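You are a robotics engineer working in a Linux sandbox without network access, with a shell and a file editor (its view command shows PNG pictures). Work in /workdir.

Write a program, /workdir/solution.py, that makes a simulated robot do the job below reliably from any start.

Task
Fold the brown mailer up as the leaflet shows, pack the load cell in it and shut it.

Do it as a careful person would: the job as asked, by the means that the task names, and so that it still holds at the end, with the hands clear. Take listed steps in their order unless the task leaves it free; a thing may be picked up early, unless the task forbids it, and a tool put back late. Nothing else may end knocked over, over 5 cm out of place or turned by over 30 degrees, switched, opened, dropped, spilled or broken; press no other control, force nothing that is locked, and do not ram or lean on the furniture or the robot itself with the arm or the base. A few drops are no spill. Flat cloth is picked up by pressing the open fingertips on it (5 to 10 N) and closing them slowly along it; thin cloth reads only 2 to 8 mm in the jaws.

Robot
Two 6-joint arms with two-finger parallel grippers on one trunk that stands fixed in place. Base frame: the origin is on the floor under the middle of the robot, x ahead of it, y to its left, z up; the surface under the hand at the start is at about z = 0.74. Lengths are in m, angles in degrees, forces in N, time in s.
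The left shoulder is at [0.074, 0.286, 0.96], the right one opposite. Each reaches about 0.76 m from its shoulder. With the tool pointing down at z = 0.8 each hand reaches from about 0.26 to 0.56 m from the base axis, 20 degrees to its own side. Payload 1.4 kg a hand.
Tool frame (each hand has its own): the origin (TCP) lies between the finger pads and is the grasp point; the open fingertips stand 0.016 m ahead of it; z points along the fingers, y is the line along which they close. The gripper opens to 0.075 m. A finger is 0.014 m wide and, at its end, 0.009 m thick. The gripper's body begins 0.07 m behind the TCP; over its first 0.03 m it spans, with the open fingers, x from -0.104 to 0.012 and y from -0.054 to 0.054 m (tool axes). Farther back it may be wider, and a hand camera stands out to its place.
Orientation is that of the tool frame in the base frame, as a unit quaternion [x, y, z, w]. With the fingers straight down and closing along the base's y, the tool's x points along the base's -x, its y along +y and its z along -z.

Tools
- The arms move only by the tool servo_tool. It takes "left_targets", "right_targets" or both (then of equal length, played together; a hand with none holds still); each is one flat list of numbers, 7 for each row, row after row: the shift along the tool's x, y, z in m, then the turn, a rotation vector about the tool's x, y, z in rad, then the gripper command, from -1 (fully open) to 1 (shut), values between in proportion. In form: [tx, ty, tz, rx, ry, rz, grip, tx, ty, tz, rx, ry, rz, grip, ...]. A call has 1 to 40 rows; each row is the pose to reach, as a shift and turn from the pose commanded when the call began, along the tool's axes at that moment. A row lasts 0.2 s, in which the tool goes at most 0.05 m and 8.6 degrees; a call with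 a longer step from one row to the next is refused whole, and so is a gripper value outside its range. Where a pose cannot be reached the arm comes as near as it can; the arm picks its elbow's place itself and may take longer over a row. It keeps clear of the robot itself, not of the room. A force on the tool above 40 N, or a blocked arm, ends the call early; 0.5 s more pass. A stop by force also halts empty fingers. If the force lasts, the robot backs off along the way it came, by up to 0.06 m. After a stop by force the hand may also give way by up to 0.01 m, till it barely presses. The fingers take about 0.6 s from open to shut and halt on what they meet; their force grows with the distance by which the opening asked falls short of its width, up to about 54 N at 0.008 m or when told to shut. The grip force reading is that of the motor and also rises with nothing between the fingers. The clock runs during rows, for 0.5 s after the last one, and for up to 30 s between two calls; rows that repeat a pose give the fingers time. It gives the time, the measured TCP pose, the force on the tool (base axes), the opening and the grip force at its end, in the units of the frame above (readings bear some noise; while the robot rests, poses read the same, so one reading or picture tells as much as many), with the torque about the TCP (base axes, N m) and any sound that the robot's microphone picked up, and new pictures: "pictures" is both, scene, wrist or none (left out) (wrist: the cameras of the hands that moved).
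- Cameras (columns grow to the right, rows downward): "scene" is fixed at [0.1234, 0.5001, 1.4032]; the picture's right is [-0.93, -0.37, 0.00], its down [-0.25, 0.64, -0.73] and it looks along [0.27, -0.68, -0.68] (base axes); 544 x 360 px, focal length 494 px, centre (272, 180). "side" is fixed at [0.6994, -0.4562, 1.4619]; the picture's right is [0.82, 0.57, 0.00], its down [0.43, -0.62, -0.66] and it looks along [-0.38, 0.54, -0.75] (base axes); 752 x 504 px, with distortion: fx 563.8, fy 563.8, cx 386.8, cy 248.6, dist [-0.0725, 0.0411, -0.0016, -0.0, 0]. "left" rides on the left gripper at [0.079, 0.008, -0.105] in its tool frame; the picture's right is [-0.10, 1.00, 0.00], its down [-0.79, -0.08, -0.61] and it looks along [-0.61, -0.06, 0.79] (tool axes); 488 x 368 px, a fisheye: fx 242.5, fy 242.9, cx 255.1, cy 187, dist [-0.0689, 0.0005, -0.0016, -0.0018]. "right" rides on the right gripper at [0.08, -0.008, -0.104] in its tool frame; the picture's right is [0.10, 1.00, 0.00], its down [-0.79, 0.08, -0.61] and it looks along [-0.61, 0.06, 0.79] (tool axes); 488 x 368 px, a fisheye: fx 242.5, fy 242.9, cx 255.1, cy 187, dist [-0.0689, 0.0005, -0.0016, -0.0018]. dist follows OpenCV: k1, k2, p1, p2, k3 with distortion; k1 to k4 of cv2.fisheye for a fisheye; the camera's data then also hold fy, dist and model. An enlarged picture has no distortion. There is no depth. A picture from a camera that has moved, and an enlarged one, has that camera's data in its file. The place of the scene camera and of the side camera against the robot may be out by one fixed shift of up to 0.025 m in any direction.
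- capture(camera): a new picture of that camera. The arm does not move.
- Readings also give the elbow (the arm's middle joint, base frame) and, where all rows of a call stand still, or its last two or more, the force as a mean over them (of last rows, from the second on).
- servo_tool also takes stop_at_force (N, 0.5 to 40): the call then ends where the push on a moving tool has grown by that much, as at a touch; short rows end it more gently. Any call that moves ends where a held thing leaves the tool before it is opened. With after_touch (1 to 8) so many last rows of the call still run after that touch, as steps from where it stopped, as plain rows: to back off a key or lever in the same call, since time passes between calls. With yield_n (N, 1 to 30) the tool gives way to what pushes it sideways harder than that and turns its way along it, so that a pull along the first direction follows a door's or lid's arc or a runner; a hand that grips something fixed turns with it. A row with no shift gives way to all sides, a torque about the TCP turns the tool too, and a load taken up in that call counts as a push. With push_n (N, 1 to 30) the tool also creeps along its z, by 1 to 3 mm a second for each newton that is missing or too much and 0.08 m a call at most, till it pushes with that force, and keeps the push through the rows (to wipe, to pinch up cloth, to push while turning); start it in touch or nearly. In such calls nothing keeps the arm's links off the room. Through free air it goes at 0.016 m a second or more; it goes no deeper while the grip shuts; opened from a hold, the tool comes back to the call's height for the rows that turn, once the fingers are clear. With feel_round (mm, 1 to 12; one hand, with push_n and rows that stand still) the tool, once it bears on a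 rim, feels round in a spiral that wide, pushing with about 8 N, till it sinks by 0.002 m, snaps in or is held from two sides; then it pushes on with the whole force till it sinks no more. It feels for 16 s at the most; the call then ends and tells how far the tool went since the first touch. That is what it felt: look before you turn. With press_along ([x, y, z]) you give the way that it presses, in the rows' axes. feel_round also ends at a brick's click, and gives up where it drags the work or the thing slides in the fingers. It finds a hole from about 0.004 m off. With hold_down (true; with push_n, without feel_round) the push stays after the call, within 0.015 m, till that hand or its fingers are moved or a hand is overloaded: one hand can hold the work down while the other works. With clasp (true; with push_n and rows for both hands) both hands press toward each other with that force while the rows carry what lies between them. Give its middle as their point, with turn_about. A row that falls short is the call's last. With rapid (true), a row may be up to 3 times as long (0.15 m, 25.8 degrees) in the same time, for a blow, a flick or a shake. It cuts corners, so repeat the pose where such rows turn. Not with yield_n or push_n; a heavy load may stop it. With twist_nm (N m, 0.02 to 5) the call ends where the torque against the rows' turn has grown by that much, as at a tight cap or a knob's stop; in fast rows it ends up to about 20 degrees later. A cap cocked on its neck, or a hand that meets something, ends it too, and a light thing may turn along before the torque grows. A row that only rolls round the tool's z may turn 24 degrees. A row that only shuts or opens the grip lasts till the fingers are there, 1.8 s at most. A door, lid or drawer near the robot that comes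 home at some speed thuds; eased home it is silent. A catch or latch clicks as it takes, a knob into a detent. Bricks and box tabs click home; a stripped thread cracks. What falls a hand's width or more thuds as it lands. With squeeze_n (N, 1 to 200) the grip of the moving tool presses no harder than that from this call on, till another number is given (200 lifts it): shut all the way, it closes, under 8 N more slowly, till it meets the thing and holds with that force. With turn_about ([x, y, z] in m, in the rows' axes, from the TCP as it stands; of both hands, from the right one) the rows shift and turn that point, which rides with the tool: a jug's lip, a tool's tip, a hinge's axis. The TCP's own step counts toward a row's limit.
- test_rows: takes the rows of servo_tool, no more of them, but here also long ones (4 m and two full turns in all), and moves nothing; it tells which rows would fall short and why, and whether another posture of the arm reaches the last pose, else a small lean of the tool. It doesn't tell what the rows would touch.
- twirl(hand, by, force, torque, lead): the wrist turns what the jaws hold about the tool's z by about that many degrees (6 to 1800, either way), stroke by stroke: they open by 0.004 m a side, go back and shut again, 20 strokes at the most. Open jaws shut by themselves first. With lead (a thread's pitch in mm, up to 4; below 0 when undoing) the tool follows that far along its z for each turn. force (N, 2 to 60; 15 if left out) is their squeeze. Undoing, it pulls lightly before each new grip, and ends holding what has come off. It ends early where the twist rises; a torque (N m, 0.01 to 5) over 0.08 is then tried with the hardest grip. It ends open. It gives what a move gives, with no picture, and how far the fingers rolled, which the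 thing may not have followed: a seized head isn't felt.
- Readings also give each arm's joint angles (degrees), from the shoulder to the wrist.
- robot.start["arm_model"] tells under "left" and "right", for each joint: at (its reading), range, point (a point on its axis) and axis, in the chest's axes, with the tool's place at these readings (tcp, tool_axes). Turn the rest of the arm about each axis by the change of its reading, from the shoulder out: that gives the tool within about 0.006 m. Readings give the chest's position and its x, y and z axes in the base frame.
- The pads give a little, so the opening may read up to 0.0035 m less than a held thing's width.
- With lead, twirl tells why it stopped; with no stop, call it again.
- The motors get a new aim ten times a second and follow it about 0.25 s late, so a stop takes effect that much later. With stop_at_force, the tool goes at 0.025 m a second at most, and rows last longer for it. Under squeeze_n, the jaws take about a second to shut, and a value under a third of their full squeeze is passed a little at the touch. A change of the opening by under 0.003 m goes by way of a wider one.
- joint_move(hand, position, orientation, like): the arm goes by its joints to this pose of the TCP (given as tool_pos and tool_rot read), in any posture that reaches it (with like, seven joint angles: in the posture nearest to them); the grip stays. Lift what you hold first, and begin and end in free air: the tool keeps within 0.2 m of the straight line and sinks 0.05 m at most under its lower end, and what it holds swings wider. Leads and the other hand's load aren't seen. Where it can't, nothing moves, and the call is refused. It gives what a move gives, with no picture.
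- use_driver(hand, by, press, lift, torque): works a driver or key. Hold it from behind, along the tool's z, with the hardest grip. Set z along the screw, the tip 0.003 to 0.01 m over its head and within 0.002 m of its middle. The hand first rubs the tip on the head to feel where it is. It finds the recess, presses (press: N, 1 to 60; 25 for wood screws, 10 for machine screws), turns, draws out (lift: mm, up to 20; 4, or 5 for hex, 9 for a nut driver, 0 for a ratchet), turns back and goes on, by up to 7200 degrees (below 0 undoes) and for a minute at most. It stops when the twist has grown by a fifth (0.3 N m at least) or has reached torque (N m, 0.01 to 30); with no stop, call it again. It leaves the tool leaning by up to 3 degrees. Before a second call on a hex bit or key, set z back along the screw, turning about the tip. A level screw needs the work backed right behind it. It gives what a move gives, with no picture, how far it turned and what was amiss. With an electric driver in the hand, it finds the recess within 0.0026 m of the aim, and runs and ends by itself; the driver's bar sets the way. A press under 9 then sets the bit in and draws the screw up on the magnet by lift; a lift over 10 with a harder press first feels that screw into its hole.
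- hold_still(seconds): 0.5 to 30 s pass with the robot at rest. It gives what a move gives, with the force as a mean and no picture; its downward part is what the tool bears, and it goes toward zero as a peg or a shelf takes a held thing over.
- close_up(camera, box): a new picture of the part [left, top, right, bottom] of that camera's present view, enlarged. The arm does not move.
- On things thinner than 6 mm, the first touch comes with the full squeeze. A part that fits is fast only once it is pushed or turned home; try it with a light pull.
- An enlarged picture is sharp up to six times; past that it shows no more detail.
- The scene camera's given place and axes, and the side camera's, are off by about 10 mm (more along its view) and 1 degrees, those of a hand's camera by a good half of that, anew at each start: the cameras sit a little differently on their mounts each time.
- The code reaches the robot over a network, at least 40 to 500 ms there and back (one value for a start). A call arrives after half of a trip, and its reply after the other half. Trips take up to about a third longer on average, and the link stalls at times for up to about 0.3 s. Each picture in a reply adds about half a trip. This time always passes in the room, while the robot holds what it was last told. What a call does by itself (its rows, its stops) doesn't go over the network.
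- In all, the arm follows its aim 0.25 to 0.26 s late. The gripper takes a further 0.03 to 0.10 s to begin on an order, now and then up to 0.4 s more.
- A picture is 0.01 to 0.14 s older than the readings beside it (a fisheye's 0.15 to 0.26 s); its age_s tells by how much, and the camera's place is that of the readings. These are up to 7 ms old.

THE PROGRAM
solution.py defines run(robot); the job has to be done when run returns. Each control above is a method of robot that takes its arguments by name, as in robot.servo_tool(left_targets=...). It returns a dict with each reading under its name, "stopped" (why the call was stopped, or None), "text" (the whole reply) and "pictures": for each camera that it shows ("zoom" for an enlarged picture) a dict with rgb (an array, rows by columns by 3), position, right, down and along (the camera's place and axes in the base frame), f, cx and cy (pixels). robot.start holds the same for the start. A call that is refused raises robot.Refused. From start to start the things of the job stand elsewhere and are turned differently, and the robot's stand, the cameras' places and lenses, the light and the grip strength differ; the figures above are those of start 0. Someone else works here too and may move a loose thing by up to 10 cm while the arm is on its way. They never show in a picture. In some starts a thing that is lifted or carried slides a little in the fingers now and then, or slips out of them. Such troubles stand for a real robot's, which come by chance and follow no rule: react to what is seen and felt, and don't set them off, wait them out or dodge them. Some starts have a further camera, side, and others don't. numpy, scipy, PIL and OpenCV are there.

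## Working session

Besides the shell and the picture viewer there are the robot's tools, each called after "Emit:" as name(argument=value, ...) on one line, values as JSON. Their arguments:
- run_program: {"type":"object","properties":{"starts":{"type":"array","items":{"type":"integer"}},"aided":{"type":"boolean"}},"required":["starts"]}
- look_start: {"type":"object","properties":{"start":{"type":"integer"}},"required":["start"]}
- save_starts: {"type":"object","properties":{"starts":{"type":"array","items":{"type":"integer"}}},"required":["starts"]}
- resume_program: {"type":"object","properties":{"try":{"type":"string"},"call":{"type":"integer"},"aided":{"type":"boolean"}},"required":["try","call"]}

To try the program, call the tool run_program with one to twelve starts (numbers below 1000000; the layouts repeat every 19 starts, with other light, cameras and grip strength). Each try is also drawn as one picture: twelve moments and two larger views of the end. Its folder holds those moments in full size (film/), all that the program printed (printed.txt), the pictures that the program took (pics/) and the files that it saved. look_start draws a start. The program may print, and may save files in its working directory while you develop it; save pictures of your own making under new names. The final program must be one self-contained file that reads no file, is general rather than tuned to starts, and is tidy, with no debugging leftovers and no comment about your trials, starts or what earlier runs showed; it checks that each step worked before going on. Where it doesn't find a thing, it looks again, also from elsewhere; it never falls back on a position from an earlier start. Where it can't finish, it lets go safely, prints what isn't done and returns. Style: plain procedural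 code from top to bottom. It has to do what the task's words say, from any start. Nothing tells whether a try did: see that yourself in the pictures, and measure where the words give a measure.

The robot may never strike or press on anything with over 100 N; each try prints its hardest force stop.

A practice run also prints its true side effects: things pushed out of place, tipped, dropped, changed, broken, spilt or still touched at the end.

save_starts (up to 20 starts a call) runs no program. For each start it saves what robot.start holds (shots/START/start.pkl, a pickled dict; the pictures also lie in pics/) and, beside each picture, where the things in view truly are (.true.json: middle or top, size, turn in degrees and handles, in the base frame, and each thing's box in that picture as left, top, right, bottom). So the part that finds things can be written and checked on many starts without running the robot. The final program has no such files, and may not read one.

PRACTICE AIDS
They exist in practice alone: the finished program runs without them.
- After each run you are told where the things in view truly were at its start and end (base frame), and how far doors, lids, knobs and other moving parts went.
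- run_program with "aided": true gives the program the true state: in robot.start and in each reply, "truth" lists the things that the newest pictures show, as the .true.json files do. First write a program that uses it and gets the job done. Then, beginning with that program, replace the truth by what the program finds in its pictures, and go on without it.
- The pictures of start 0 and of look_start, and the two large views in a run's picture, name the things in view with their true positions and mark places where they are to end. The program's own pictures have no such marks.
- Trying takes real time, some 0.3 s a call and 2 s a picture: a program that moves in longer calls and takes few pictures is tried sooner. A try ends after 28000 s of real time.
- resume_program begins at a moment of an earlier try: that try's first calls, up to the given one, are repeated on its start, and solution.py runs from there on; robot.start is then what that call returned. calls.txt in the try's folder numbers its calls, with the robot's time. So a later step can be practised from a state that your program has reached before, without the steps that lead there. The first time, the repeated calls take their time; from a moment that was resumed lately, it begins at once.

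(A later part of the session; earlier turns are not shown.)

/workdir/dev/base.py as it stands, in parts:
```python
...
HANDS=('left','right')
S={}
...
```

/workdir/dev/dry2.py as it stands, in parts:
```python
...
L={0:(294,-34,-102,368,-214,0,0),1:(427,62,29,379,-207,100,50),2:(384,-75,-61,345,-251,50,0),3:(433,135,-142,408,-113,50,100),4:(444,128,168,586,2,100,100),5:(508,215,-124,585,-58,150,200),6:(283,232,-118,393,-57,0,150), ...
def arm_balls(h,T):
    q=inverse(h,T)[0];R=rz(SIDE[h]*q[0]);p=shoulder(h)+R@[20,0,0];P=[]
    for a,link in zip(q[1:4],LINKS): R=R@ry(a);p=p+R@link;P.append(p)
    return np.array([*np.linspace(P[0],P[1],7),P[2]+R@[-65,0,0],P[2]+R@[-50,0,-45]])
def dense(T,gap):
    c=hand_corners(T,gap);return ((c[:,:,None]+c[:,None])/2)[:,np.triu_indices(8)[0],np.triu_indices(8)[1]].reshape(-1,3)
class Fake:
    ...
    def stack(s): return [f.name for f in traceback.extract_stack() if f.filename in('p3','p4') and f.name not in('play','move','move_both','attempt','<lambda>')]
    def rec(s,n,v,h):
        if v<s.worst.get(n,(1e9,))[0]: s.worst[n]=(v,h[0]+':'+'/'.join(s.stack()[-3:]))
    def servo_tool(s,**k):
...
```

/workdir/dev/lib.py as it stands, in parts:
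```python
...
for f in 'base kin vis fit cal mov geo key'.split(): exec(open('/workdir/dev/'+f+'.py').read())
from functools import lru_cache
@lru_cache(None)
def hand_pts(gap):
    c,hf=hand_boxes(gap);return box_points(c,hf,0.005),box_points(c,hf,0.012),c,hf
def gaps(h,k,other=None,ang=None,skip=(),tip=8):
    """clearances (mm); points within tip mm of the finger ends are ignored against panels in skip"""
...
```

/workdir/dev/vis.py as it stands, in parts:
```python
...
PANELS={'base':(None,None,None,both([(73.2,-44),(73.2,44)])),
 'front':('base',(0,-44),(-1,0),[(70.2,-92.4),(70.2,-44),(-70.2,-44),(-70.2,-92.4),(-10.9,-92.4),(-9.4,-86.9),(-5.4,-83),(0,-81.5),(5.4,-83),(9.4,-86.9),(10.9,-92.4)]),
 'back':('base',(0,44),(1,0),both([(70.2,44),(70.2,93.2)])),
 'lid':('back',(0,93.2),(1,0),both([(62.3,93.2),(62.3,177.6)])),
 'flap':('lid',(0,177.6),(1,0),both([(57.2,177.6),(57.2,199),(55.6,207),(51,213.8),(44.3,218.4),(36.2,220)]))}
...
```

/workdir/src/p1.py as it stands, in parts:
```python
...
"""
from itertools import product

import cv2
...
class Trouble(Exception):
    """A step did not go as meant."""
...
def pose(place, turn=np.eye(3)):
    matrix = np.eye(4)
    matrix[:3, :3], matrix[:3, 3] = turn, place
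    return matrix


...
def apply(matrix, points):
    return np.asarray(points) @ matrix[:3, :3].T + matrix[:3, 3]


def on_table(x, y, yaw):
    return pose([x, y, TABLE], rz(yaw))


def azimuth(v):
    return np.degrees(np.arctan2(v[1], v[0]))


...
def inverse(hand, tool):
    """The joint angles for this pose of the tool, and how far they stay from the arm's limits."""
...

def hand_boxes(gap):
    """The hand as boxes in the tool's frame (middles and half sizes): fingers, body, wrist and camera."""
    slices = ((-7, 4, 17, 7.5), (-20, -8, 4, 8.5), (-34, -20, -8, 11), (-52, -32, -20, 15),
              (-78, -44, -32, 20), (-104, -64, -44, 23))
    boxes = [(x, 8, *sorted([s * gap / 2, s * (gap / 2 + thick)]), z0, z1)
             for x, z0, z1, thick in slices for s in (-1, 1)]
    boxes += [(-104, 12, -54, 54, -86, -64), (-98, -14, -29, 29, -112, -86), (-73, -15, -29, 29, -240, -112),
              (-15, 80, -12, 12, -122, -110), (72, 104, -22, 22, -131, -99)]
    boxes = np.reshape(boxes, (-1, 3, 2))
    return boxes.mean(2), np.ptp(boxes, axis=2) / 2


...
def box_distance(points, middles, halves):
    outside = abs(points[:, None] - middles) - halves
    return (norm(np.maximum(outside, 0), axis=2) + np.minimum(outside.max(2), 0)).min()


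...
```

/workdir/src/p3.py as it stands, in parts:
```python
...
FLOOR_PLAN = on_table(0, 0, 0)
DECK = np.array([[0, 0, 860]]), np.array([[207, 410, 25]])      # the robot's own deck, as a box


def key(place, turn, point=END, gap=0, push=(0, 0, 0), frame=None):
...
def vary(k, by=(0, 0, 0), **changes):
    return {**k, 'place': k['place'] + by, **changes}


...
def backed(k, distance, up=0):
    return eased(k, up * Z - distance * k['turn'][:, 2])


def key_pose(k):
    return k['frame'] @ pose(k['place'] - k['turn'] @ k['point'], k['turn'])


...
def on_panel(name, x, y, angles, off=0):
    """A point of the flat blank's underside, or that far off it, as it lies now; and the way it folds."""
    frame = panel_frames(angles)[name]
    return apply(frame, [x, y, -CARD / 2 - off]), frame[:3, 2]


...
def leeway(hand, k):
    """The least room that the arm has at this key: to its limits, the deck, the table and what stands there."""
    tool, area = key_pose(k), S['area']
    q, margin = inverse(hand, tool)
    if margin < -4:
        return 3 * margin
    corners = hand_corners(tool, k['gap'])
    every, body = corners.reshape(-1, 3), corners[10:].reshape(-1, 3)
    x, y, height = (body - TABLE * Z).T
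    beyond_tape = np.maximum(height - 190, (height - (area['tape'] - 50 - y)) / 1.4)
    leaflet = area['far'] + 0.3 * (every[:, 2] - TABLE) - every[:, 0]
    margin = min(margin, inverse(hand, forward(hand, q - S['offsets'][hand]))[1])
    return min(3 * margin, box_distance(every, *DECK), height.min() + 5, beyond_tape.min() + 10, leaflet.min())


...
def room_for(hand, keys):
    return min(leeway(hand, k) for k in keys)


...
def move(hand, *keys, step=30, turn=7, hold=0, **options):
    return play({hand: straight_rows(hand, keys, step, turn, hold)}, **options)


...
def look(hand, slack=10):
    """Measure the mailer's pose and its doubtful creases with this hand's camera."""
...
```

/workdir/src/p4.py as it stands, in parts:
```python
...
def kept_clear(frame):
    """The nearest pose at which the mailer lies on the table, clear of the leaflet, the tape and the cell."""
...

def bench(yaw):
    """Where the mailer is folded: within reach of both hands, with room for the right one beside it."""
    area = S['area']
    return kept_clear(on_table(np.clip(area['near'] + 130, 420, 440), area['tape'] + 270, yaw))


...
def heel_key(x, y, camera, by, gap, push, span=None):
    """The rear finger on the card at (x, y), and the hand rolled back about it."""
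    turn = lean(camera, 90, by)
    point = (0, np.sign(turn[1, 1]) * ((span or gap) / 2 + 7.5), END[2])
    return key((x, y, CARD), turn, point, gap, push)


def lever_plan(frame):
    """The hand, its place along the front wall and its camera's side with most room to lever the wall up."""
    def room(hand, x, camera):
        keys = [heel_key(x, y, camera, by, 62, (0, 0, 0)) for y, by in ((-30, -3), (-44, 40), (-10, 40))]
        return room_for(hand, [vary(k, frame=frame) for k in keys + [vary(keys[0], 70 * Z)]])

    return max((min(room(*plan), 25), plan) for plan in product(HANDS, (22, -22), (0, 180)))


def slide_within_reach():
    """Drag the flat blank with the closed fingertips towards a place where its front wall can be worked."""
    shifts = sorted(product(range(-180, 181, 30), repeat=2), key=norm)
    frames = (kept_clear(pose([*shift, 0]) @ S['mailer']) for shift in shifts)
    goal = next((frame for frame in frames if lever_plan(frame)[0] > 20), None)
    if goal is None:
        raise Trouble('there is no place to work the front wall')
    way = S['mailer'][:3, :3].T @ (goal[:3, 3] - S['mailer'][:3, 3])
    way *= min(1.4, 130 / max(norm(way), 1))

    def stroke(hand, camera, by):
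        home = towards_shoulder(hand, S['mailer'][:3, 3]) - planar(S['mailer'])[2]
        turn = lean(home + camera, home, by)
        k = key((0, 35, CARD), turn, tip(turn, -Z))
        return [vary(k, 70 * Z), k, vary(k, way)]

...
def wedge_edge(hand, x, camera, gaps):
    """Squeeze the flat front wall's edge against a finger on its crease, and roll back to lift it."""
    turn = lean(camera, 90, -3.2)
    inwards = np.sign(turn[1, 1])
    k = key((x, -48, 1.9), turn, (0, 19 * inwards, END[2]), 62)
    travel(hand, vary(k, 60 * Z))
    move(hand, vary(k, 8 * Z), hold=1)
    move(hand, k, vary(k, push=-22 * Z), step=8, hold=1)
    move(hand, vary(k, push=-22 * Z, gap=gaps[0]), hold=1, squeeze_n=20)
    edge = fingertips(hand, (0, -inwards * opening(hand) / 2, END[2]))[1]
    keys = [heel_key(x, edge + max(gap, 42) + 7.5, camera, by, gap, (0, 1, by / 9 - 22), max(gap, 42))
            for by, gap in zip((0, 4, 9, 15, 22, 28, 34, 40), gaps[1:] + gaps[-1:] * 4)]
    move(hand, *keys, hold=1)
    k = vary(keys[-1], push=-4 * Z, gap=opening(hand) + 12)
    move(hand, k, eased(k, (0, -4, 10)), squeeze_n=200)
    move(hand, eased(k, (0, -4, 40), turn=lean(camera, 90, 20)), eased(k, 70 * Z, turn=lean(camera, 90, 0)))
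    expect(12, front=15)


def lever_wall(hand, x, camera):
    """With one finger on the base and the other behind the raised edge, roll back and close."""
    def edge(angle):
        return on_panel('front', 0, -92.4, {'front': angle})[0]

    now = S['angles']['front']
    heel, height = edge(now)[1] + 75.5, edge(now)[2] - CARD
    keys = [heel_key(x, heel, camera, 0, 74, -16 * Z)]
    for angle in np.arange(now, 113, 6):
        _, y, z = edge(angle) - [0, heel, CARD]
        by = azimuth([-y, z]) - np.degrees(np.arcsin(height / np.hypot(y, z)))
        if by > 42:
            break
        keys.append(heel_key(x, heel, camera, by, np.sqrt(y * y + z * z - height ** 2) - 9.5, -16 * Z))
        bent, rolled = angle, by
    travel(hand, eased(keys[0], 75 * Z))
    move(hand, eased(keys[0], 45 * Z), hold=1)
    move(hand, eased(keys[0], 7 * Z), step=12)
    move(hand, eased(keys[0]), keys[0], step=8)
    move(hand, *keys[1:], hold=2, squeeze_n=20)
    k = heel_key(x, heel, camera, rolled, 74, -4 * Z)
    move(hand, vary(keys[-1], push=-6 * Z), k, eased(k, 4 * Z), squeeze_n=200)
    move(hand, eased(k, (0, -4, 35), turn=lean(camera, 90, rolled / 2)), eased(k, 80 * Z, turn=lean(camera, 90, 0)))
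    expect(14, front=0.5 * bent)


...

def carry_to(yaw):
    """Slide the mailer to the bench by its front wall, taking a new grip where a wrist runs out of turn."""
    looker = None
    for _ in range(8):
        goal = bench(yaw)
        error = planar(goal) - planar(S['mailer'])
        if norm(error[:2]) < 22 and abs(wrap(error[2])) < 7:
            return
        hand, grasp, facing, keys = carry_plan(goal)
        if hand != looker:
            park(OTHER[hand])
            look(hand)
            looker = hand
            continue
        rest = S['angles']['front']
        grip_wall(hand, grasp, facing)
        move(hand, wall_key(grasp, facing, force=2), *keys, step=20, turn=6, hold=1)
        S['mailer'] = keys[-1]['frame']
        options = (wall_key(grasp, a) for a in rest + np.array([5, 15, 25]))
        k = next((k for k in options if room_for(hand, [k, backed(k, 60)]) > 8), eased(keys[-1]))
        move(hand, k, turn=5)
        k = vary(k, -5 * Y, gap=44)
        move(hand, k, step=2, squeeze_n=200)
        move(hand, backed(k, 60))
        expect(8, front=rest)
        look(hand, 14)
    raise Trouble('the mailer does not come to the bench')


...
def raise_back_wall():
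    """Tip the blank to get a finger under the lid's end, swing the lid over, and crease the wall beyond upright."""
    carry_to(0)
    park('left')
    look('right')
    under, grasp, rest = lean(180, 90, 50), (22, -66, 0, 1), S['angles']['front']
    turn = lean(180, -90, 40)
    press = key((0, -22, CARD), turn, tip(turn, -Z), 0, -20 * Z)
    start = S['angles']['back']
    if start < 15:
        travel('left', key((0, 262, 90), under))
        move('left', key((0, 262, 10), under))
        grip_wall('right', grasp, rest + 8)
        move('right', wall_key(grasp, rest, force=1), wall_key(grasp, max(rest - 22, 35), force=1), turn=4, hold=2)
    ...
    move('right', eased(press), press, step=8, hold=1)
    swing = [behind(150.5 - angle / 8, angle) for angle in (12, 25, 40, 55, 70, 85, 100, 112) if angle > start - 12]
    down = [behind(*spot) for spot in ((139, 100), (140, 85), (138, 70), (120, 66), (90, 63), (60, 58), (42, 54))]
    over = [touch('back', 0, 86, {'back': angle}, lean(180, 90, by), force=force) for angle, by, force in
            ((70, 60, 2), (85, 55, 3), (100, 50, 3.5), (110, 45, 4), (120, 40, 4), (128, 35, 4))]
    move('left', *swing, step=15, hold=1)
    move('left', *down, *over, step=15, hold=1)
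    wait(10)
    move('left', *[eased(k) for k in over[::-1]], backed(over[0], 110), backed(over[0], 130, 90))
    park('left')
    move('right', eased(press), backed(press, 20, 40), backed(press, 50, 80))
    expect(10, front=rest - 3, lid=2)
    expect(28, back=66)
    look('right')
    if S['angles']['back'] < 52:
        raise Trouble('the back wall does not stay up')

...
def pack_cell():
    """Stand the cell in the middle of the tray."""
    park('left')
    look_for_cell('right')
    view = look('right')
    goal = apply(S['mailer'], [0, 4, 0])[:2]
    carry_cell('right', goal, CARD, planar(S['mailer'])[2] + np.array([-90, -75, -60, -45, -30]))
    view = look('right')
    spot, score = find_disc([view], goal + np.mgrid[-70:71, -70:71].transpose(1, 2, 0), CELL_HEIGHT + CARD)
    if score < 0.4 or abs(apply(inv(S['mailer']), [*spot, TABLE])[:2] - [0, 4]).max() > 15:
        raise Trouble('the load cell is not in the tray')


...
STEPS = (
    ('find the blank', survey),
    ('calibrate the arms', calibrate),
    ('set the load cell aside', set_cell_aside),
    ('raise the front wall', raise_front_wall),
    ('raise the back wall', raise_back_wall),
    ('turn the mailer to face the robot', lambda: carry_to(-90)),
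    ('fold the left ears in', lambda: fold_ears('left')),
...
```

```bash
cd /workdir; cat > dev/t3.py <<'E'
import sys
sys.argv=sys.argv[:1]
exec(open('/workdir/dev/dry2.py').read().split("if __name__")[0])
for i,(x,y,yaw,cx,cy,dx,dy) in L.items():
    S.update(mailer=on_table(x,y,yaw),offsets={h:np.zeros(6) for h in HANDS},area=dict(near=160+dx,far=620+dx,left=222+dy,tape=-250+dy))
    res=[]
    for hand,xx,camera in product(HANDS,(22,-22),(0,180)):
        keys = [heel_key(xx, y, camera, by, 62, (0, 0, 0)) for y, by in ((-30, -3), (-44, 40), (-10, 40))]
        keys+=[vary(keys[0],70*Z)]
        r=[leeway(hand,k) for k in keys]
        res.append((min(r),hand[0],xx,camera,np.round(r),np.round(inverse(hand,key_pose(keys[np.argmin(r)]))[0])))
    res.sort(key=lambda r:-r[0])
    print(i,(x,y,yaw),*res[0][1:],'|',*[r for r in res if r[1]!=res[0][1]][0][1:])
E
python3 dev/t3.py; sed -n 22,52p dev/s1.py | cut -c1-260; grep -n "stroke" dev/e*.py | tail -8 | cut -c1-200
```

```text
0 (294, -34, -102) r 22 0 [-21.   2.  33. -23.] [ 62.  24. 111.  44.  93. -16.] | l -22 180 [-16.  -4. -28. -24.] [ 51.  76.  40.  97.  66. -59.]
1 (427, 62, 29) l -22 0 [34. 32. 26. 34.] [  37.   32.  130.  -20.   75. -109.] | r -22 0 [-162.  -99.  -86. -162.] [  37.   49.   86.   44.   87. -172.]
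2 (384, -75, -61) r -22 180 [ 30.  -7. -41.  50.] [ 31.  75.  43. 102.  89.  92.] | l -22 180 [  30.  -50. -115.   43.] [ 41.  88.  14.  94.  53. -25.]
3 (433, 135, -142) l 22 180 [ 12.   7. -20.  12.] [  36.   69.   55.   95.  100. -102.] | r 22 180 [-123. -155. -170. -123.] [  42.   64.   61.   51.   50. -175.]
4 (444, 128, 168) l 22 0 [64. 45. 45. 96.] [ 29.  59.  72.  63. 128.  22.] | r 22 180 [-442.   23.   18. -488.] [  57.   80.   14.   89.   91. -111.]
5 (508, 215, -124) l 22 180 [  29.  -46. -109.   29.] [  21.   89.   14.  116.   98. -100.] | r 22 180 [-390. -527. -587. -437.] [ 41.  88.  14.  90.  52. 161.]
6 (283, 232, -118) l -22 0 [-21.  11.  39. -23.] [ -8.  -8. 149.  36.  88.  54.] | r 22 180 [-143. -182. -175. -143.] [  63.   69.   52.   59.   50. -179.]
7 (331, 88, -96) l -22 0 [-2. 39. 29. -2.] [ 35.  18. 143.  16.  91. 119.] | r 22 180 [-116.  -49.  -39. -116.] [ 61.  39. 105.  34.  93. 157.]
8 (351, 118, -61) l 22 180 [19. 45. 43. 38.] [ 47.  39. 106.  34.  93. -14.] | r 22 180 [  16. -184. -351.   16.] [ 45.  89.  14. 116.  79. 103.]
9 (247, 26, -53) l 22 180 [-23. -14.   5. -24.] [66. 37. 91. 53. 93. 13.] | r 22 0 [-18. -20. -17. -24.] [ 69.  19. 119.  40.  92. -58.]
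10 (400, 43, -73) l -22 180 [ 61.   8. -28.  62.] [ 31.  79.  33.  97.  61. -49.] | r 22 180 [   9.  -82. -200.    9.] [ 35.  89.  14. 115.  79. 104.]
11 (316, 95, 161) l -22 0 [49. 19.  8. 65.] [ 46.  54.  82.  64. 125.  33.] | r 22 180 [-37. -13. -13. -83.] [ 66.  78.  14.  91.  90. -95.]
12 (390, 60, -1) l -22 180 [55. 45. 45. 65.] [ 29.  42. 106.  10.  55.  35.] | r -22 0 [ -41.  -41. -108.  -41.] [  59.   89.   14.  113.  109. -114.]
13 (402, 144, 158) l 22 0 [ 64.  45.  45. 107.] [ 31.  47.  95.  45. 129.  11.] | r 22 180 [-477.   45.   45. -524.] [ 60.  80.  14.  89.  90. -98.]
14 (245, 207, -67) l 22 180 [-23. -16.   0. -24.] [ 53.   2. 139.  37.  93. -14.] | r 22 180 [ -61. -163. -304.  -61.] [ 59.  89.  14. 111.  68. 119.]
15 (331, 99, -65) l 22 180 [ 2. 45. 45. 14.] [ 52.  38. 107.  34.  93. -13.] | r 22 180 [  -1.  -81. -176.   -1.] [ 45.  89.  14. 115.  77. 106.]
16 (356, 103, -56) l 22 180 [22. 45. 45. 47.] [48. 43. 99. 38. 93. -8.] | r 22 180 [  22. -184. -355.   40.] [ 45.  89.  14. 116.  83.  98.]
17 (491, 187, 132) l 22 0 [64. 45. 45. 31.] [  9.  65.  39.  78.  88. -39.] | r -22 0 [-1074.   -93.    45. -1120.] [43. 81. 14. 88. 90. 91.]
18 (419, 126, -120) l -22 180 [ 60. -12. -48.  61.] [ 29.  77.  39. 104.  91. -91.] | r 22 180 [-179. -123. -109. -179.] [ 58.  60.  66.  54.  93. 178.]
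def stroke(h,x,lean,w=62,press=22,y0=-98,sq=20,ws=(50,47,44,41,39)):
    def look(tag,r):
        G=seen(h,r['pictures'][h],tang());o=opening(h)/2
        rep(h,tag,(0,o+3.7,17.5));say('   open %.1f grip %.1f'%(2*o,r[h+'_grip_force']),'seen out',apply(G,mm(0,-o,17.5))*1000,'in',apply(G,mm(0,o+3.7,17.5))*1000)
    W=ori(180,0,3.2);pt=(0,w/2+3.7,17.5);y=y0+w+3.7
    go(h,(cmd(h,(x,y,60),W,pt),grip_for(w)));relook(h)
    mid=(0,w/2-12,17.5);P=np.array([x,y,2.8])+W@(np.array(mid)-pt)
    go(h,cmd(h,P+[0,0,8],W,mid));go(h,cmd(h,P,W,mid),cmd(h,P,W,mid,(0,0,-press)),step=.008,hold=1)
    look('squeeze',go(h,(S['cmd'][h],grip_for(ws[0])),hold=1,squeeze_n=sq,pictures='wrist'))
    tip=where(h,(0,-opening(h)/2,17.5));rows=[]
    for a,o in zip([0,-4,-9,-15,*np.linspace(-22,-lean,4)],list(ws[1:])+[ws[-1]]*9):
        pt=(0,max(o,42)/2+7.5,17.5);P=np.array([tip[0],tip[1]+max(o,42)+7.5,2.8])
        rows.append((cmd(h,P,ori(180,0,a),pt,(0,1,-press*(1+a/200))),grip_for(o)))
    look('lift',play({h:rows+rows[-1:]},pictures='wrist'))
    W=ori(180,0,-lean);g=grip_for(min(75,opening(h)+12))
    go(h,(cmd(h,P,W,pt,(0,0,-4)),g),(cmd(h,P+[0,-4,10],W,pt),g),step=.04,squeeze_n=200)
    look('up',go(h,cmd(h,P+[0,-4,40],ori(180,0,-lean/2),pt),cmd(h,P+[0,0,70],ori(180,0,0),pt),hold=2,pictures='wrist'))
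def stroke2(h,x,th0,lean=40,last=10,press=16):
    t=np.radians(th0);edge=np.array([-44-48.4*np.cos(t)-1.4*np.sin(t),1.4+48.4*np.sin(t)-1.4*np.cos(t)])
    w=74;W=ori(180,0,1);pt=(0,w/2+7.5,17.5);y=edge[0]-6+w+7.5
    go(h,(cmd(h,(x,y,70),W,pt),grip_for(w)));relook(h)
    go(h,cmd(h,(x,y,10),W,pt));go(h,cmd(h,(x,y,2.8),W,pt),cmd(h,(x,y,2.8),W,pt,(0,0,-press)),step=.008)
    rows=[];c=edge[1]-2.8
    for a in np.linspace(0,lean,8):
        u=np.array([-np.cos(np.radians(a)),np.sin(np.radians(a))]);b=np.array([y+44,1.4])+c*np.array([u[1],-u[0]])
        o=-b@u+np.sqrt((b@u)**2-b@b+48.4**2)-7.5-2;pt=(0,o/2+7.5,17.5)
        rows.append((cmd(h,(x,y,2.8),ori(180,0,-a),pt,(0,0,-press)),grip_for(o)))
    play({h:rows+rows[-1:]},pictures='wrist',squeeze_n=20);rep(h,'rolled',pt);say(o,opening(h))
    W=ori(180,0,-lean);g=grip_for(74);P=np.array([x,y,2.8]);pt=(0,44.5,17.5)
    go(h,(cmd(h,P,W,(0,o/2+7.5,17.5),(0,0,-6)),grip_for(o)),(cmd(h,P,W,pt,(0,0,-4)),g),(cmd(h,P+[0,0,4],W,pt),g),step=.03,squeeze_n=200)
    go(h,cmd(h,P+[0,-4,30],ori(180,0,-lean/2),pt),cmd(h,P+[0,0,70],ori(180,0,0),pt),hold=2,pictures='wrist');rep(h,'up')
dev/e10.py:3:    stroke2(h,x,17);mark('s2')
dev/e9.py:4:        stroke(h,22,40,ws=ws)
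```

```bash
cd /workdir; cat > dev/t3.py <<'E'
import sys
sys.argv=sys.argv[:1]
exec(open('/workdir/dev/dry2.py').read().split("if __name__")[0])
S.update(offsets={h:np.zeros(6) for h in HANDS},area=dict(near=160,far=820,left=222,tape=-450))
for now in (17,36,45):
    edge=lambda a:on_panel('front', 0, -92.4, {'front': a})[0]
    heel, height = edge(now)[1] + 75.5, edge(now)[2] - CARD;out=[]
    for angle in np.arange(now, 113, 8):
        _, y, z = edge(angle) - [0, heel, CARD]
        out.append('%d:%.0f/%.0f'%(angle,azimuth([-y, z]) - np.degrees(np.arcsin(height / np.hypot(y, z))),np.sqrt(y * y + z * z - height ** 2) - 9.5))
    print(now,round(heel),*out)
for yaw in (-60,-100,-120,-140):
  print('yaw',yaw,list(range(-100,301,40)))
  for x in range(310,451,20):
    out=[]
    for y in range(-100,301,40):
        S['mailer']=on_table(x,y,yaw);res=[]
        for hand,xx,camera in product(HANDS,(22,-22),(0,180)):
            keys = [heel_key(xx, y, camera, by, 62, (0, 0, 0)) for y, by in ((-30, -3), (-44, 40), (-10, 40))]
            keys+=[vary(keys[0],70*Z)]
            res.append((room_for(hand,keys),hand[0]))
        out.append('%4d%s'%max(res))
    print(x,*out)
E
python3 dev/t3.py; sed -n 7,21p dev/s1.py | cut -c1-260; grep -l "spin" runs/*/out.txt | head
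```

```text
17 -15 17:0/66 25:5/65 33:10/64 41:15/62 49:20/60 57:25/58 65:30/55 73:35/52 81:40/49 89:45/46 97:50/42 105:55/38
36 -8 36:-0/66 44:4/64 52:8/61 60:12/59 68:16/55 76:20/52 84:24/48 92:27/43 100:30/38 108:33/33
45 -4 45:0/66 53:4/63 61:7/60 69:10/56 77:14/52 85:16/48 93:19/43 101:21/37 109:22/31
yaw -60 [-100, -60, -20, 20, 60, 100, 140, 180, 220, 260, 300]
310  -20r  -20r  -20r  -20l  -20l  -20l  -20l  -20l  -20l  -20l  -20l
330   -1r   -3r   -1l   -1l   -1l   -1l   -1l   -1l   -1l   -1l   -1l
350   -2r   -3l   -3l   17l   17l   17l   17l   17l   17l   17l   17l
370  -15r  -16l   15l   15l   18l   27l   32l   33l   32l   30l   26l
390  -32r  -65r   -2l   19l   29l   33l   34l   34l   31l   28l   22l
410  -58r  -85r  -67l   -8l    9l   16l   19l   19l   18l   14l    9l
430  -85r -154r -150l  -63l  -21l   -5l    1l    3l    2l    0l    5l
450 -141r -155l -144l -132l  -75l  -52l  -24l  -18l  -17l  -18l   -1l
yaw -100 [-100, -60, -20, 20, 60, 100, 140, 180, 220, 260, 300]
310  -15r  -15r  -15r  -22r  -15l  -14l  -15l  -15l  -15l  -15l  -15l
330   -1r   -1r   -6r   -6r   -1l   -1l   -1l   -1l   -1l   -1l   -1l
350   11r   11r    2r  -11l    6l   15l   18l   18l   18l   18l   18l
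370   10r    0r  -19r  -20l   -6l    2l   10l   15l   19l   22l   25l
390   -5r  -21r  -60r  -42l  -23l  -11l   -3l    2l    6l   11l   15l
410  -27r  -53r  -69r  -82l  -46l  -29l  -19l  -12l   -7l   -2l    2l
430  -29r  -47r  -63r  -76r  -84l  -57l  -40l  -31l  -24l  -17l  -11l
450  -30r  -43r  -72r -106r -130l  -85l  -84l  -62l  -48l  -38l  -30l
yaw -120 [-100, -60, -20, 20, 60, 100, 140, 180, 220, 260, 300]
310  -20r  -20r  -20r  -20r  -20r  -20r  -20l  -20l  -20l  -20l  -20l
330   -1r   -1r   -1r   -1r   -3l   -1l   -1l   -1l   -1l   -1l   -1l
350   17r   17r   17r   -3r   -3r   -2l    9l   17l   17l   17l   17l
370   27r   18r   15r   15r  -16r  -15l    0l   11l   15l   21l   26l
390   33r   29r   19r   -2r  -65l  -32l  -13l    2l   12l   16l   22l
410   16r    9r   -8r  -67r  -85l  -58l  -29l  -10l    3l   14l    9l
430   -5r  -21r  -63r -150r -154l  -85l  -53l  -26l  -10l    1l    5l
450  -52r  -75r -132r -144r -155r -141l  -85l  -48l  -26l  -12l   -1l
yaw -140 [-100, -60, -20, 20, 60, 100, 140, 180, 220, 260, 300]
310  -20r  -20r  -20r  -20r  -18l  -18l  -18l  -18l  -20l  -20l  -20l
330   -1r   -1r   -1r   -1r  -15l   -1l   -1l   -1l   -1l   -1l   -1l
350   17r   17r   17r   17r  -15r   -1l    8l   17l   17l   17l   17l
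370   37r   37r   37r    4r    4r   -7l    9l   10l   23l   35l   37l
390   44r   44r   43r   23r  -18r  -15l    4l    8l   23l   23l   33l
410   44r   43r   43r   42r  -71r  -29l   -5l    1l   10l   23l   34l
430   44r   44r   44r   17r  -85l  -48l  -18l   -3l   -4l   10l   21l
450   39r   37r   27r  -42r -153l  -82l  -34l  -10l  -23l   -6l    6l
def slide(h,goal,N=5):
    W=ori(180,10);pt=low(W);p=np.array([0,30,2.8])
    go(h,(cmd(h,(0,30,60),W,pt),1),cmd(h,(0,30,10),W,pt))
    go(h,cmd(h,p,W,pt),cmd(h,p,W,pt,(0,0,-N)),step=.008,hold=1);rep(h,'press',pt)
    to=apply(np.linalg.inv(S['M']),[*goal,.7428])*1000;d=(to-p)/np.linalg.norm(to-p);F=d*.4*N+[0,0,-N]
    go(h,cmd(h,p,W,pt,F),cmd(h,to,W,pt,F),step=.015,hold=1);say(to);rep(h,'slid',pt)
    p=where(h,pt);p[2]=2.8
    go(h,cmd(h,p,W,pt),cmd(h,p+[0,0,60],W,pt),step=.02,hold=2,pictures='wrist');retruth();rep(h,'up',pt)
def spin(h,by,N=12):
    a=np.degrees(np.arctan2(S['M'][1,0],S['M'][0,0]));c=150-a-by/2;p=np.array([0,30,2.8]);pt=(0,0,17.5)
    go(h,(cmd(h,(0,30,60),ori(c)),-1));relook(h);go(h,cmd(h,(0,30,10),ori(c)))
    go(h,cmd(h,p,ori(c)),cmd(h,p,ori(c),pt,(0,0,-N)),step=.008,hold=1);rep(h,'press')
    go(h,*[cmd(h,p,ori(c+u),pt,(0,0,-N)) for u in np.linspace(0,by,13)],turn=6,hold=2,pictures='wrist');rep(h,('spun',by,N))
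    p=where(h,pt);p[2]=2.8
    go(h,cmd(h,p,ori(c+by)),cmd(h,p+[0,0,60],ori(c+by)),step=.02,hold=2,pictures='wrist');retruth();rep(h,'up')
```

```bash
cd /workdir; python3 - <<'E'
s=open('src/p3.py').read()
s=s.replace("""DECK = np.array([[0, 0, 860]]), np.array([[207, 410, 25]])      # the robot's own deck, as a box
""","""DECK = np.array([[0, 0, 860]]), np.array([[207, 410, 25]])      # the robot's own deck, as a box
DECK_EDGES = np.array(list(product([207], range(-410, 411, 20), (835, 885))))
""")
s=s.replace("""    return min(3 * margin, box_distance(every, *DECK), height.min() + 5, beyond_tape.min() + 10, leaflet.min())
""","""    deck = min(box_distance(every, *DECK), box_distance(apply(inv(tool), DECK_EDGES), *hand_boxes(k['gap'])))
    return min(3 * margin, deck, height.min() + 5, beyond_tape.min() + 10, leaflet.min())
""")
open('src/p3.py','w').write(s)
s=open('src/p1.py').read()
s=s.replace("from itertools import product\n","from functools import lru_cache\nfrom itertools import product\n")
s=s.replace("def hand_boxes(gap):","@lru_cache\ndef hand_boxes(gap):")
open('src/p1.py','w').write(s)
s=open('src/p4.py').read()
s=s.replace("""for y, by in ((-30, -3), (-44, 40), (-10, 40))]""","""for y, by in ((-30, -3), (-44, 32), (-12, 30))]""")
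s=s.replace("""    shifts = sorted(product(range(-180, 181, 30), repeat=2), key=norm)
    frames = (kept_clear(pose([*shift, 0]) @ S['mailer']) for shift in shifts)
    goal = next((frame for frame in frames if lever_plan(frame)[0] > 20), None)
    if goal is None:
        raise Trouble('there is no place to work the front wall')
""","""    frames = [kept_clear(pose([x, y, 0]) @ S['mailer']) for x in range(-140, 141, 20) for y in range(-120, 121, 40)]
    goal = max(frames, key=lambda frame: lever_plan(frame)[0] - norm(frame[:3, 3] - S['mailer'][:3, 3]) / 25)
""")
s=s.replace("return max((min(room(*plan), 25), plan)","return max((min(room(*plan), 30), plan)")
s=s.replace("""gaps[1:] + gaps[-1:] * 4)]
    move(hand, *keys, hold=1)
""","""gaps[1:] + gaps[-1:] * 4)]
    keys = keys[:5] + [k for k in keys[5:] if leeway(hand, k) > 3]
    move(hand, *keys, hold=1)
""")
s=s.replace("""        if by > 42:
            break
        keys.append(heel_key(x, heel, camera, by, np.sqrt(y * y + z * z - height ** 2) - 9.5, -16 * Z))
        bent, rolled = angle, by
""","""        k = heel_key(x, heel, camera, by, np.sqrt(y * y + z * z - height ** 2) - 9.5, -16 * Z)
        if by > 42 or by > 15 and leeway(hand, k) < 3:
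            break
        keys.append(k)
        bent, rolled = angle, by
""")
s=s.replace("""    area = S['area']
    return kept_clear(on_table(np.clip(area['near'] + 130, 420, 440), area['tape'] + 270, yaw))
""","""    area = S['area']
    return on_table(np.clip(area['near'] + 130, 420, 440), area['tape'] + 270, -90)
""").replace("def bench(yaw):","def bench():")
s=s.replace("""def carry_to(yaw):
    \"\"\"Slide the mailer to the bench by its front wall, taking a new grip where a wrist runs out of turn.\"\"\"
    looker = None
    for _ in range(8):
        goal = bench(yaw)
        error""","""def carry_to(goal):
    \"\"\"Slide the mailer to this pose by its front wall, taking a new grip where a wrist runs out of turn.\"\"\"
    looker, goal = None, kept_clear(goal)
    for _ in range(8):
        error""")
s=s.replace("the mailer does not come to the bench","the mailer does not come to its place")
s=s.replace("    carry_to(0)\n","    carry_to(on_table(415, np.clip(S['area']['tape'] + 140, 0, 60), 5))\n")
s=s.replace("lambda: carry_to(-90)","lambda: carry_to(bench())")
s=s.replace(", backed(over[0], 110), backed(over[0], 130, 90))",", backed(over[0], 110))")
s=s.replace("""    view = look('right')
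    goal = apply""","""    look('right')
    goal = apply""")
open('src/p4.py','w').write(s)
s=open('dev/dry2.py').read()
s=s.replace("h[0]+':'+'/'.join(s.stack()[-3:]))","h[0]+':'+'/'.join(s.stack()[-3:])+':'+str([f.lineno for f in traceback.extract_stack() if f.filename=='p4'][-1]))")
open('dev/dry2.py','w').write(s)
E
cat > dryall.sh <<'E'
(timeout 570 python3 dev/dry2.py 10 0 1 2 3 4 5 6 7 8 > /tmp/a.txt 2>&1 ) & timeout 570 python3 dev/dry2.py 9 11 12 13 14 15 16 17 18 >/tmp/b.txt 2>&1; wait; cat /tmp/a.txt /tmp/b.txt
E
export OMP_NUM_THREADS=1 OPENBLAS_NUM_THREADS=1; bash dryall.sh
```

```text
Traceback (most recent call last):
  File "/workdir/dev/dry2.py", line 77, in <module>
    for i in [int(a) for a in sys.argv[1:]] or L: dry(i,L[i])
                                                  ~~~^^^^^^^^
  File "/workdir/dev/dry2.py", line 72, in dry
    try: step()
         ~~~~^^
  File "p3", line 278, in survey
  File "p3", line 164, in move
  File "p3", line 127, in play
  File "/workdir/dev/dry2.py", line 35, in servo_tool
    s.rec('reach',inverse(h,T)[1],h)
    ~~~~~^^^^^^^^^^^^^^^^^^^^^^^^^^^
  File "/workdir/dev/dry2.py", line 24, in rec
    if v<s.worst.get(n,(1e9,))[0]: s.worst[n]=(v,h[0]+':'+'/'.join(s.stack()[-3:])+':'+str([f.lineno for f in traceback.extract_stack() if f.filename=='p4'][-1]))
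                                                                                           ~~~~~~~~~~~~~~~~~~~~~~~~~~~~~~~~~~~~~~~~~~~~~~~~~~~~~~~~~~~~~~~~~^^^^
IndexError: list index out of range
Traceback (most recent call last):
  File "/workdir/dev/dry2.py", line 77, in <module>
    for i in [int(a) for a in sys.argv[1:]] or L: dry(i,L[i])
                                                  ~~~^^^^^^^^
  File "/workdir/dev/dry2.py", line 72, in dry
    try: step()
         ~~~~^^
  File "p3", line 278, in survey
  File "p3", line 164, in move
  File "p3", line 127, in play
  File "/workdir/dev/dry2.py", line 35, in servo_tool
    s.rec('reach',inverse(h,T)[1],h)
    ~~~~~^^^^^^^^^^^^^^^^^^^^^^^^^^^
  File "/workdir/dev/dry2.py", line 24, in rec
    if v<s.worst.get(n,(1e9,))[0]: s.worst[n]=(v,h[0]+':'+'/'.join(s.stack()[-3:])+':'+str([f.lineno for f in traceback.extract_stack() if f.filename=='p4'][-1]))
                                                                                           ~~~~~~~~~~~~~~~~~~~~~~~~~~~~~~~~~~~~~~~~~~~~~~~~~~~~~~~~~~~~~~~~~^^^^
IndexError: list index out of range
```

```bash
cd /workdir; sed -i "s/if f.filename=='p4'\]\[-1\]/if f.filename=='p4'][-1:]/" dev/dry2.py; sed -i '1i export OMP_NUM_THREADS=1 OPENBLAS_NUM_THREADS=1' dryall.sh; bash dryall.sh
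```

```text
10 [420. 120. -90.] 255 calls 1878 rows 36s cell wedgel lev lev gripl0/64 gripr0/62 gripl-25/81 cell 
   FAIL shut the lid: the left hand cannot reach shut_lid:702/fold_wings:656/fold_wing:593/travel:176
     reach=1(l:shut_lid/fold_wings:[653]) hands=-42(r:close_right_side/seat_tab:[499])
0 [420.  20. -90.] 315 calls 2296 rows 45s cell slide wedger lev lev gripl0/74 gripr0/62 gripl-25/81 cell
     deck=-0(r:set_cell_aside/carry_cell:[58]) hands=-26(r:close_right_side/seat_tab:[499])
1 [420.  70. -90.] 306 calls 2250 rows 42s cell wedgel lev lev gripr-25/66 gripr0/64 gripl-25/83 cell
     deck=10(l:carry_to:[272]) hands=-34(r:close_right_side/seat_tab:[499])
2 [420.  20. -90.] 306 calls 2282 rows 45s cell wedger lev lev gripr0/71 gripr0/59 gripl-25/78 cell
     deck=-25(r:raise_front_wall/wedge_edge:[141]) hands=-26(r:close_right_side/seat_tab:[499])
3 [420. 120. -90.] 263 calls 2036 rows 39s cell wedgel lev lev lev gripl0/84 gripr0/62 gripl-25/81 cell 
   FAIL shut the lid: the left hand cannot reach shut_lid:702/fold_wings:656/fold_wing:593/travel:176
     reach=1(l:shut_lid/fold_wings:[653]) hands=-42(r:close_right_side/seat_tab:[499])
4 [420. 120. -90.] 266 calls 1999 rows 38s cell wedgel lev lev gripl0/66 gripr0/66 gripr0/64 gripl-25/83 cell 
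   FAIL shut the lid: the left hand cannot reach shut_lid:702/fold_wings:656/fold_wing:593/travel:176
     reach=1(l:shut_lid/fold_wings:[653]) deck=10(l:carry_to:[272]) hands=-42(r:close_right_side/seat_tab:[499])
5 [440. 220. -90.] 110 calls 886 rows 24s slide wedgel lev lev gripl0/64 gripr0/62 gripl0/91 
   FAIL fold the left ears in: the left hand cannot reach <lambda>:761/fold_ears:388/fold_ear:373/travel:176
     deck=-8(l:raise_front_wall/wedge_edge:[141]) neck=11(r:raise_back_wall:[320]) hands=-15(r:fold_ears/hold_front:[301]) cell=6(r:raise_back_wall:[323])
6 [420. 170. -90.] 119 calls 1014 rows 28s cell slide wedgel lev lev gripl0/86 gripr0/64 gripl0/93 
   FAIL fold the left ears in: the left hand cannot reach <lambda>:761/fold_ears:388/fold_ear:373/travel:176
     deck=-15(l:raise_front_wall/wedge_edge:[141]) hands=-12(r:fold_ears/hold_front:[301]) cell=-14(r:raise_back_wall:[323])
7 [420. 170. -90.] 119 calls 938 rows 23s cell slide wedgel lev lev gripl0/64 gripr0/62 gripl0/91 
   FAIL fold the left ears in: the left hand cannot reach <lambda>:761/fold_ears:388/fold_ear:373/travel:176
     deck=-6(l:raise_back_wall/carry_to/grip_wall:[215]) hands=-12(r:fold_ears/hold_front:[301]) cell=-14(r:raise_back_wall:[323])
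8 [420. 120. -90.] 255 calls 1883 rows 29s cell wedgel lev lev gripl0/76 gripr0/64 gripl-25/83 cell 
   FAIL shut the lid: the left hand cannot reach shut_lid:702/fold_wings:656/fold_wing:593/travel:176
     reach=1(l:shut_lid/fold_wings:[653]) deck=-1(l:raise_front_wall/wedge_edge:[141]) hands=-42(r:close_right_side/seat_tab:[499])
9 [420.  20. -90.] 322 calls 2273 rows 51s cell slide slide wedgel lev lev gripl0/66 gripr0/64 gripl-25/83 cell
     reach=1(l:raise_front_wall/slide_within_reach:[123]) deck=0(l:raise_front_wall/slide_within_reach:[118]) hands=-26(r:close_right_side/seat_tab:[499])
11 [420.  70. -90.] 306 calls 2231 rows 39s cell wedgel lev lev gripr0/96 gripr0/64 gripl-25/83 cell
     deck=7(l:raise_front_wall/lever_wall:[170]) hands=-34(r:close_right_side/seat_tab:[499]) cell=6(r:raise_back_wall:[320])
12 [420.  70. -90.] 306 calls 2253 rows 42s cell wedgel lev lev gripr0/66 gripr0/64 gripl-25/83 cell
     deck=10(l:carry_to:[272]) hands=-34(r:close_right_side/seat_tab:[499])
13 [420. 170. -90.] 112 calls 938 rows 26s wedgel lev lev gripl0/66 gripr0/66 gripr0/64 gripl0/93 
   FAIL fold the left ears in: the left hand cannot reach <lambda>:761/fold_ears:388/fold_ear:373/travel:176
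     hands=-12(r:fold_ears/hold_front:[301]) cell=-4(r:raise_back_wall:[320])
14 [420. 220. -90.] 126 calls 989 rows 34s cell slide slide wedgel lev lev gripl0/66 gripr0/64 gripl0/93 
   FAIL fold the left ears in: the left hand cannot reach <lambda>:761/fold_ears:388/fold_ear:373/travel:176
     deck=11(l:raise_back_wall/carry_to/grip_wall:[216]) neck=5(r:raise_back_wall:[320]) hands=-16(r:fold_ears/hold_front:[301]) cell=-10(r:raise_back_wall:[320])
15 [420. 170. -90.] 119 calls 891 rows 26s cell slide wedgel lev lev gripl0/76 gripr0/64 gripl0/93 
   FAIL fold the left ears in: the left hand cannot reach <lambda>:761/fold_ears:388/fold_ear:373/travel:176
     hands=-12(r:fold_ears/hold_front:[301])
16 [420. 120. -90.] 255 calls 1886 rows 35s cell wedgel lev lev gripl0/76 gripr0/64 gripl-25/83 cell 
   FAIL shut the lid: the left hand cannot reach shut_lid:702/fold_wings:656/fold_wing:593/travel:176
     reach=1(l:shut_lid/fold_wings:[653]) deck=6(l:raise_front_wall/wedge_edge:[141]) hands=-42(r:close_right_side/seat_tab:[499])
17 [420. 220. -90.] 112 calls 885 rows 21s wedgel lev lev gripl0/96 gripr-25/66 gripr0/64 gripl0/93 
   FAIL fold the left ears in: the left hand cannot reach <lambda>:761/fold_ears:388/fold_ear:373/travel:176
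     reach=0(l:raise_back_wall/carry_to:[272]) deck=12(r:raise_back_wall/carry_to:[272]) neck=9(r:raise_back_wall:[320]) hands=-16(r:fold_ears/hold_front:[301]) cell=9(r:raise_back_wall:[323])
18 [440. 170. -90.] 110 calls 891 rows 21s cell wedgel lev lev gripl0/61 gripr0/59 gripl0/88 
   FAIL fold the left ears in: the left hand cannot reach <lambda>:761/fold_ears:388/fold_ear:373/travel:176
     deck=-7(l:raise_front_wall/wedge_edge:[141]) hands=-12(r:fold_ears/hold_front:[301])
```

```bash
cd /workdir; tail -12 runs/063_start10/out.txt | cut -c1-250; cat > dev/t4.py <<'E'
import sys
args=sys.argv[1:];sys.argv=sys.argv[:1]
exec(open('/workdir/dev/dry2.py').read().split("if __name__")[0])
import ast
def lenient(f):
    return f
REC={}
def rec(hand,k):
    st=[f for f in traceback.extract_stack() if f.filename=='p4']
    if any(f.name in('look','carry_cell','look_for_cell') for f in traceback.extract_stack()): return
    if k['frame'] is FLOOR_PLAN or not st: return
    KEYS.append((hand,vary(k,frame=inv(S['mailer'])@k['frame']),f'{st[-1].name}:{st[-1].lineno}'))
KEYS=[];_c=command
def command(hand,k): rec(hand,k);return _c(hand,k)
lay=(420,20,-90,560,-250,0,0);R=Fake(lay);x,y,yaw,cx,cy,dx,dy=lay
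S.update(robot=R,reply=R.r(),mailer=on_table(x,y,yaw),angles={**dict.fromkeys(PANELS,0),'front':60,'back':66},unsure={},holds={},aim=dict(R.T),gap=dict(R.g),offsets={h:np.zeros(6) for h in HANDS},cell=np.array([cx,cy]),area=dict(near=160+dx,far=620+dx,left=222+dy,tape=-250+dy))
S['mounts']={h:pose([79,0,-105]) for h in HANDS}
for name,step in STEPS[6:]: step()
print(len(KEYS))
for yaw in (-80,-90,-100):
  for x in (400,420,440,460):
    out=[]
    for y in (0,40,80,120,160):
        M=on_table(x,y,yaw);r=[(inverse(h,key_pose(vary(k,frame=M@k['frame'])))[1],h[0]+w.split(':')[1]) for h,k,w in KEYS]
        d=min((box_distance(apply(inv(key_pose(vary(k,frame=M@k['frame']))),DECK_EDGES),*hand_boxes(k['gap'])),h[0]+w.split(':')[1]) for h,k,w in KEYS)
        out.append('%4.0f %s d%3.0f |'%(*min(r),d[0]))
    print(yaw,x,*out)
M=on_table(420,60,-90);best={}
for h,k,w in KEYS:
    T=key_pose(vary(k,frame=M@k['frame']));q,m=inverse(h,T)
    if m<best.get(h[0]+w,(14,))[0]: best[h[0]+w]=(m,q)
for w,(m,q) in best.items(): print(w,round(m),q)
E
python3 dev/t4.py
```

```text
56 60.3 t 529.3 l [-25.9 -29.4  43.3] F [ 0.4  0.6 -7.5] | front=78.7 back=86.7 lid=96.5 wingL=91.3 wingR=103.3 flap=81.9 | [0.456, 0.096, 0.741] -85.0 0
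50 51.3 t 530.5 l [-26.1 -27.   44.3] F [ 0.7  1.  -8.1] | front=86.0 back=88.9 lid=94.3 wingL=91.3 wingR=103.3 flap=84.7 | [0.456, 0.096, 0.741] -85.0 0
46 47.0 t 531.7 l [-25.9 -26.2  44.8] F [ 0.8  1.3 -8.5] | front=90.1 back=90.5 lid=92.7 wingL=91.3 wingR=103.3 flap=86.7 | [0.456, 0.096, 0.741] -85.0 0
42 45.9 t 532.9 l [-26.  -26.5  44.8] F [ 0.8  1.6 -8.8] | front=90.2 back=90.5 lid=92.7 wingL=91.3 wingR=103.3 flap=86.7 | [0.456, 0.096, 0.741] -85.0 0
held t 538.7 l [-26.  -26.4  44.8] F [ 0.8  1.6 -8.7] | front=90.2 back=90.5 lid=92.7 wingL=91.3 wingR=103.3 flap=86.6 | [0.456, 0.096, 0.741] -85.0 0
open t 539.9 l [-24.3 -30.   42.7] F [-0.1 -1.6 -4.6] | front=90.0 back=90.3 lid=92.9 wingL=91.3 wingR=103.3 flap=86.4 | [0.463, 0.097, 0.741] -86.0 0
off t 543.5 l [-52.  -31.9  91.8] F [-0.5 -0.6  1.8] | front=89.9 back=90.3 lid=92.9 wingL=91.3 wingR=103.3 flap=86.4 | [0.463, 0.097, 0.741] -86.0 0
later t 564.2 l [-52.2 -31.2  92.4] F [-0.4 -0.5  1.5] | front=89.9 back=90.3 lid=92.9 wingL=91.3 wingR=103.3 flap=86.4 | [0.463, 0.097, 0.741] -86.0 0
later t 585.0 l [-52.2 -30.9  92.9] F [-0.3 -0.5  1.3] | front=89.9 back=90.3 lid=92.9 wingL=91.3 wingR=103.3 flap=86.4 | [0.463, 0.097, 0.741] -86.0 0
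later t 605.8 l [-52.4 -30.7  93.1] F [-0.3 -0.6  1.3] | front=89.9 back=90.3 lid=92.9 wingL=91.3 wingR=103.3 flap=86.4 | [0.463, 0.097, 0.741] -86.0 0
== mark off call 370 t 605.8
== mark end call 370 t 605.8
287
-80 400  -12 r593 d  8 |    2 r593 d  8 |   12 r373 d  8 |    3 r373 d  8 |  -12 r374 d  8 |
-80 420  -26 r593 d 13 |  -14 r373 d 13 |  -19 r373 d 13 |  -28 r373 d 13 |  -42 r374 d 13 |
-80 440  -46 r373 d 29 |  -46 r373 d 29 |  -51 r373 d 29 |  -60 r373 d 29 |  -74 r374 d 29 |
-80 460  -79 r373 d 44 |  -79 r373 d 44 |  -84 r373 d 44 |  -93 r373 d 44 | -107 r373 d 44 |
-90 400   18 r594 d 12 |   16 l669 d 12 |    8 l593 d 12 |    0 l593 d 12 |   -8 l593 d 12 |
-90 420   16 l669 d 28 |   12 l669 d 28 |    4 l593 d 28 |   -4 l593 d 28 |  -14 l593 d 28 |
-90 440   10 l669 d 44 |    7 l669 d 44 |   -1 l593 d 44 |  -11 l593 d 44 |  -27 l593 d 44 |
-90 460  -11 l671 d 60 |   -0 l669 d 60 |  -10 l593 d 60 |  -26 l373 d 60 |  -47 l373 d 60 |
-100 400    1 l593 d -2 |   -6 l593 d -2 |  -14 l593 d -2 |  -25 l593 d -2 |  -34 l593 d -2 |
-100 420  -14 l373 d 13 |  -21 l593 d 13 |  -28 l373 d 13 |  -41 l373 d 13 |  -59 l373 d 13 |
-100 440  -46 l373 d 29 |  -51 l373 d 29 |  -60 l373 d 29 |  -73 l373 d 29 |  -91 l373 d 29 |
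-100 460  -79 l373 d 44 |  -84 l373 d 44 |  -93 l373 d 44 | -107 l373 d 44 | -124 l373 d 44 |
lfold_wings:644 12 [ -3.  43.  72.  76.  38. -95.]
lfold_wings:653 10 [ -4.  43.  71.  78.  39. -97.]
lfold_wing:593 9 [ -3.  49.  63.  79.  38. -95.]
lfold_flap:669 10 [  6.  42.  63.  78.  52. -82.]
```

```bash
cd /workdir; sed -n 490,502p src/p4.py; cat > /tmp/dbg.py <<'E'
exec(open('/workdir/dev/t4.py').read().split("for name,step in STEPS[6:]")[0])
for name,step in STEPS[6:10]: step()
_r=R.rec
def rec2(n,v,h):
    if n=='hands' and v<10:
        o=OTHER[h];T=R.T[h];B=arm_balls(h,T);OB=arm_balls(o,R.T[o]);P=dense(T,R.g[h])
        print(h,R.stack(),T[:3,3],R.T[o][:3,3],np.array([box_distance(apply(inv(R.T[o]),P),*hand_boxes(R.g[o])),box_distance(apply(inv(R.T[o]),B),*hand_boxes(75))-42,box_distance(apply(inv(T),OB),*hand_boxes(75))-42,norm(B[:,None]-OB,axis=2).min()-84]))
R.rec=rec2
STEPS[10][1]()
E
python3 /tmp/dbg.py
```

```text
    """Rock the squeezed wall inwards till its tab clicks into the base, then take the fingers off it."""
    s = SIDE[hand]
    place = apply(inv(frame) @ tool_pose(hand), END) * [0, 1, 1] + s * 69.7 * X

    def rocked(by, force):
        return key(place, side_turn(hand, -by, 38), END, 0, -force * Z, frame)

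    clicked = 'heard' in move(hand, rocked(0, 5), step=10, hold=1, squeeze_n=12)
    for by in (7, 10, 13, 16):
        clicked = clicked or 'heard' in move(hand, rocked(by, 5), turn=2, hold=2)
    move(hand, rocked(0, 3), turn=3, hold=1)
    let_go(OTHER[hand])
    k = vary(side_key(hand, 0, 26, 82.7), frame=frame)
right ['close_right_side', 'seat_tab'] [393. -57. 750.] [369.  72. 782.] [ 37.   6. 107.  51.]
right ['close_right_side', 'seat_tab'] [394. -56. 750.] [369.  72. 782.] [ 35.   1. 105.  45.]
right ['close_right_side', 'seat_tab'] [394. -55. 750.] [369.  72. 782.] [ 33.  -4. 103.  40.]
right ['close_right_side', 'seat_tab'] [395. -54. 750.] [369.  72. 782.] [32. -9. 98. 36.]
right ['close_right_side', 'seat_tab'] [395. -53. 750.] [369.  72. 782.] [ 28. -15.  93.  31.]
right ['close_right_side', 'seat_tab'] [396. -51. 750.] [369.  72. 782.] [ 23. -20.  87.  26.]
right ['close_right_side', 'seat_tab'] [396. -50. 750.] [369.  72. 782.] [ 18. -26.  81.  22.]
right ['close_right_side', 'seat_tab'] [397. -51. 751.] [369.  72. 782.] [ 27. -15.  92.  29.]
right ['close_right_side', 'seat_tab'] [397. -52. 752.] [369.  72. 782.] [ 30.  -5. 100.  37.]
right ['close_right_side', 'seat_tab'] [398. -54. 753.] [369.  72. 782.] [ 32.   5. 102.  45.]
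```

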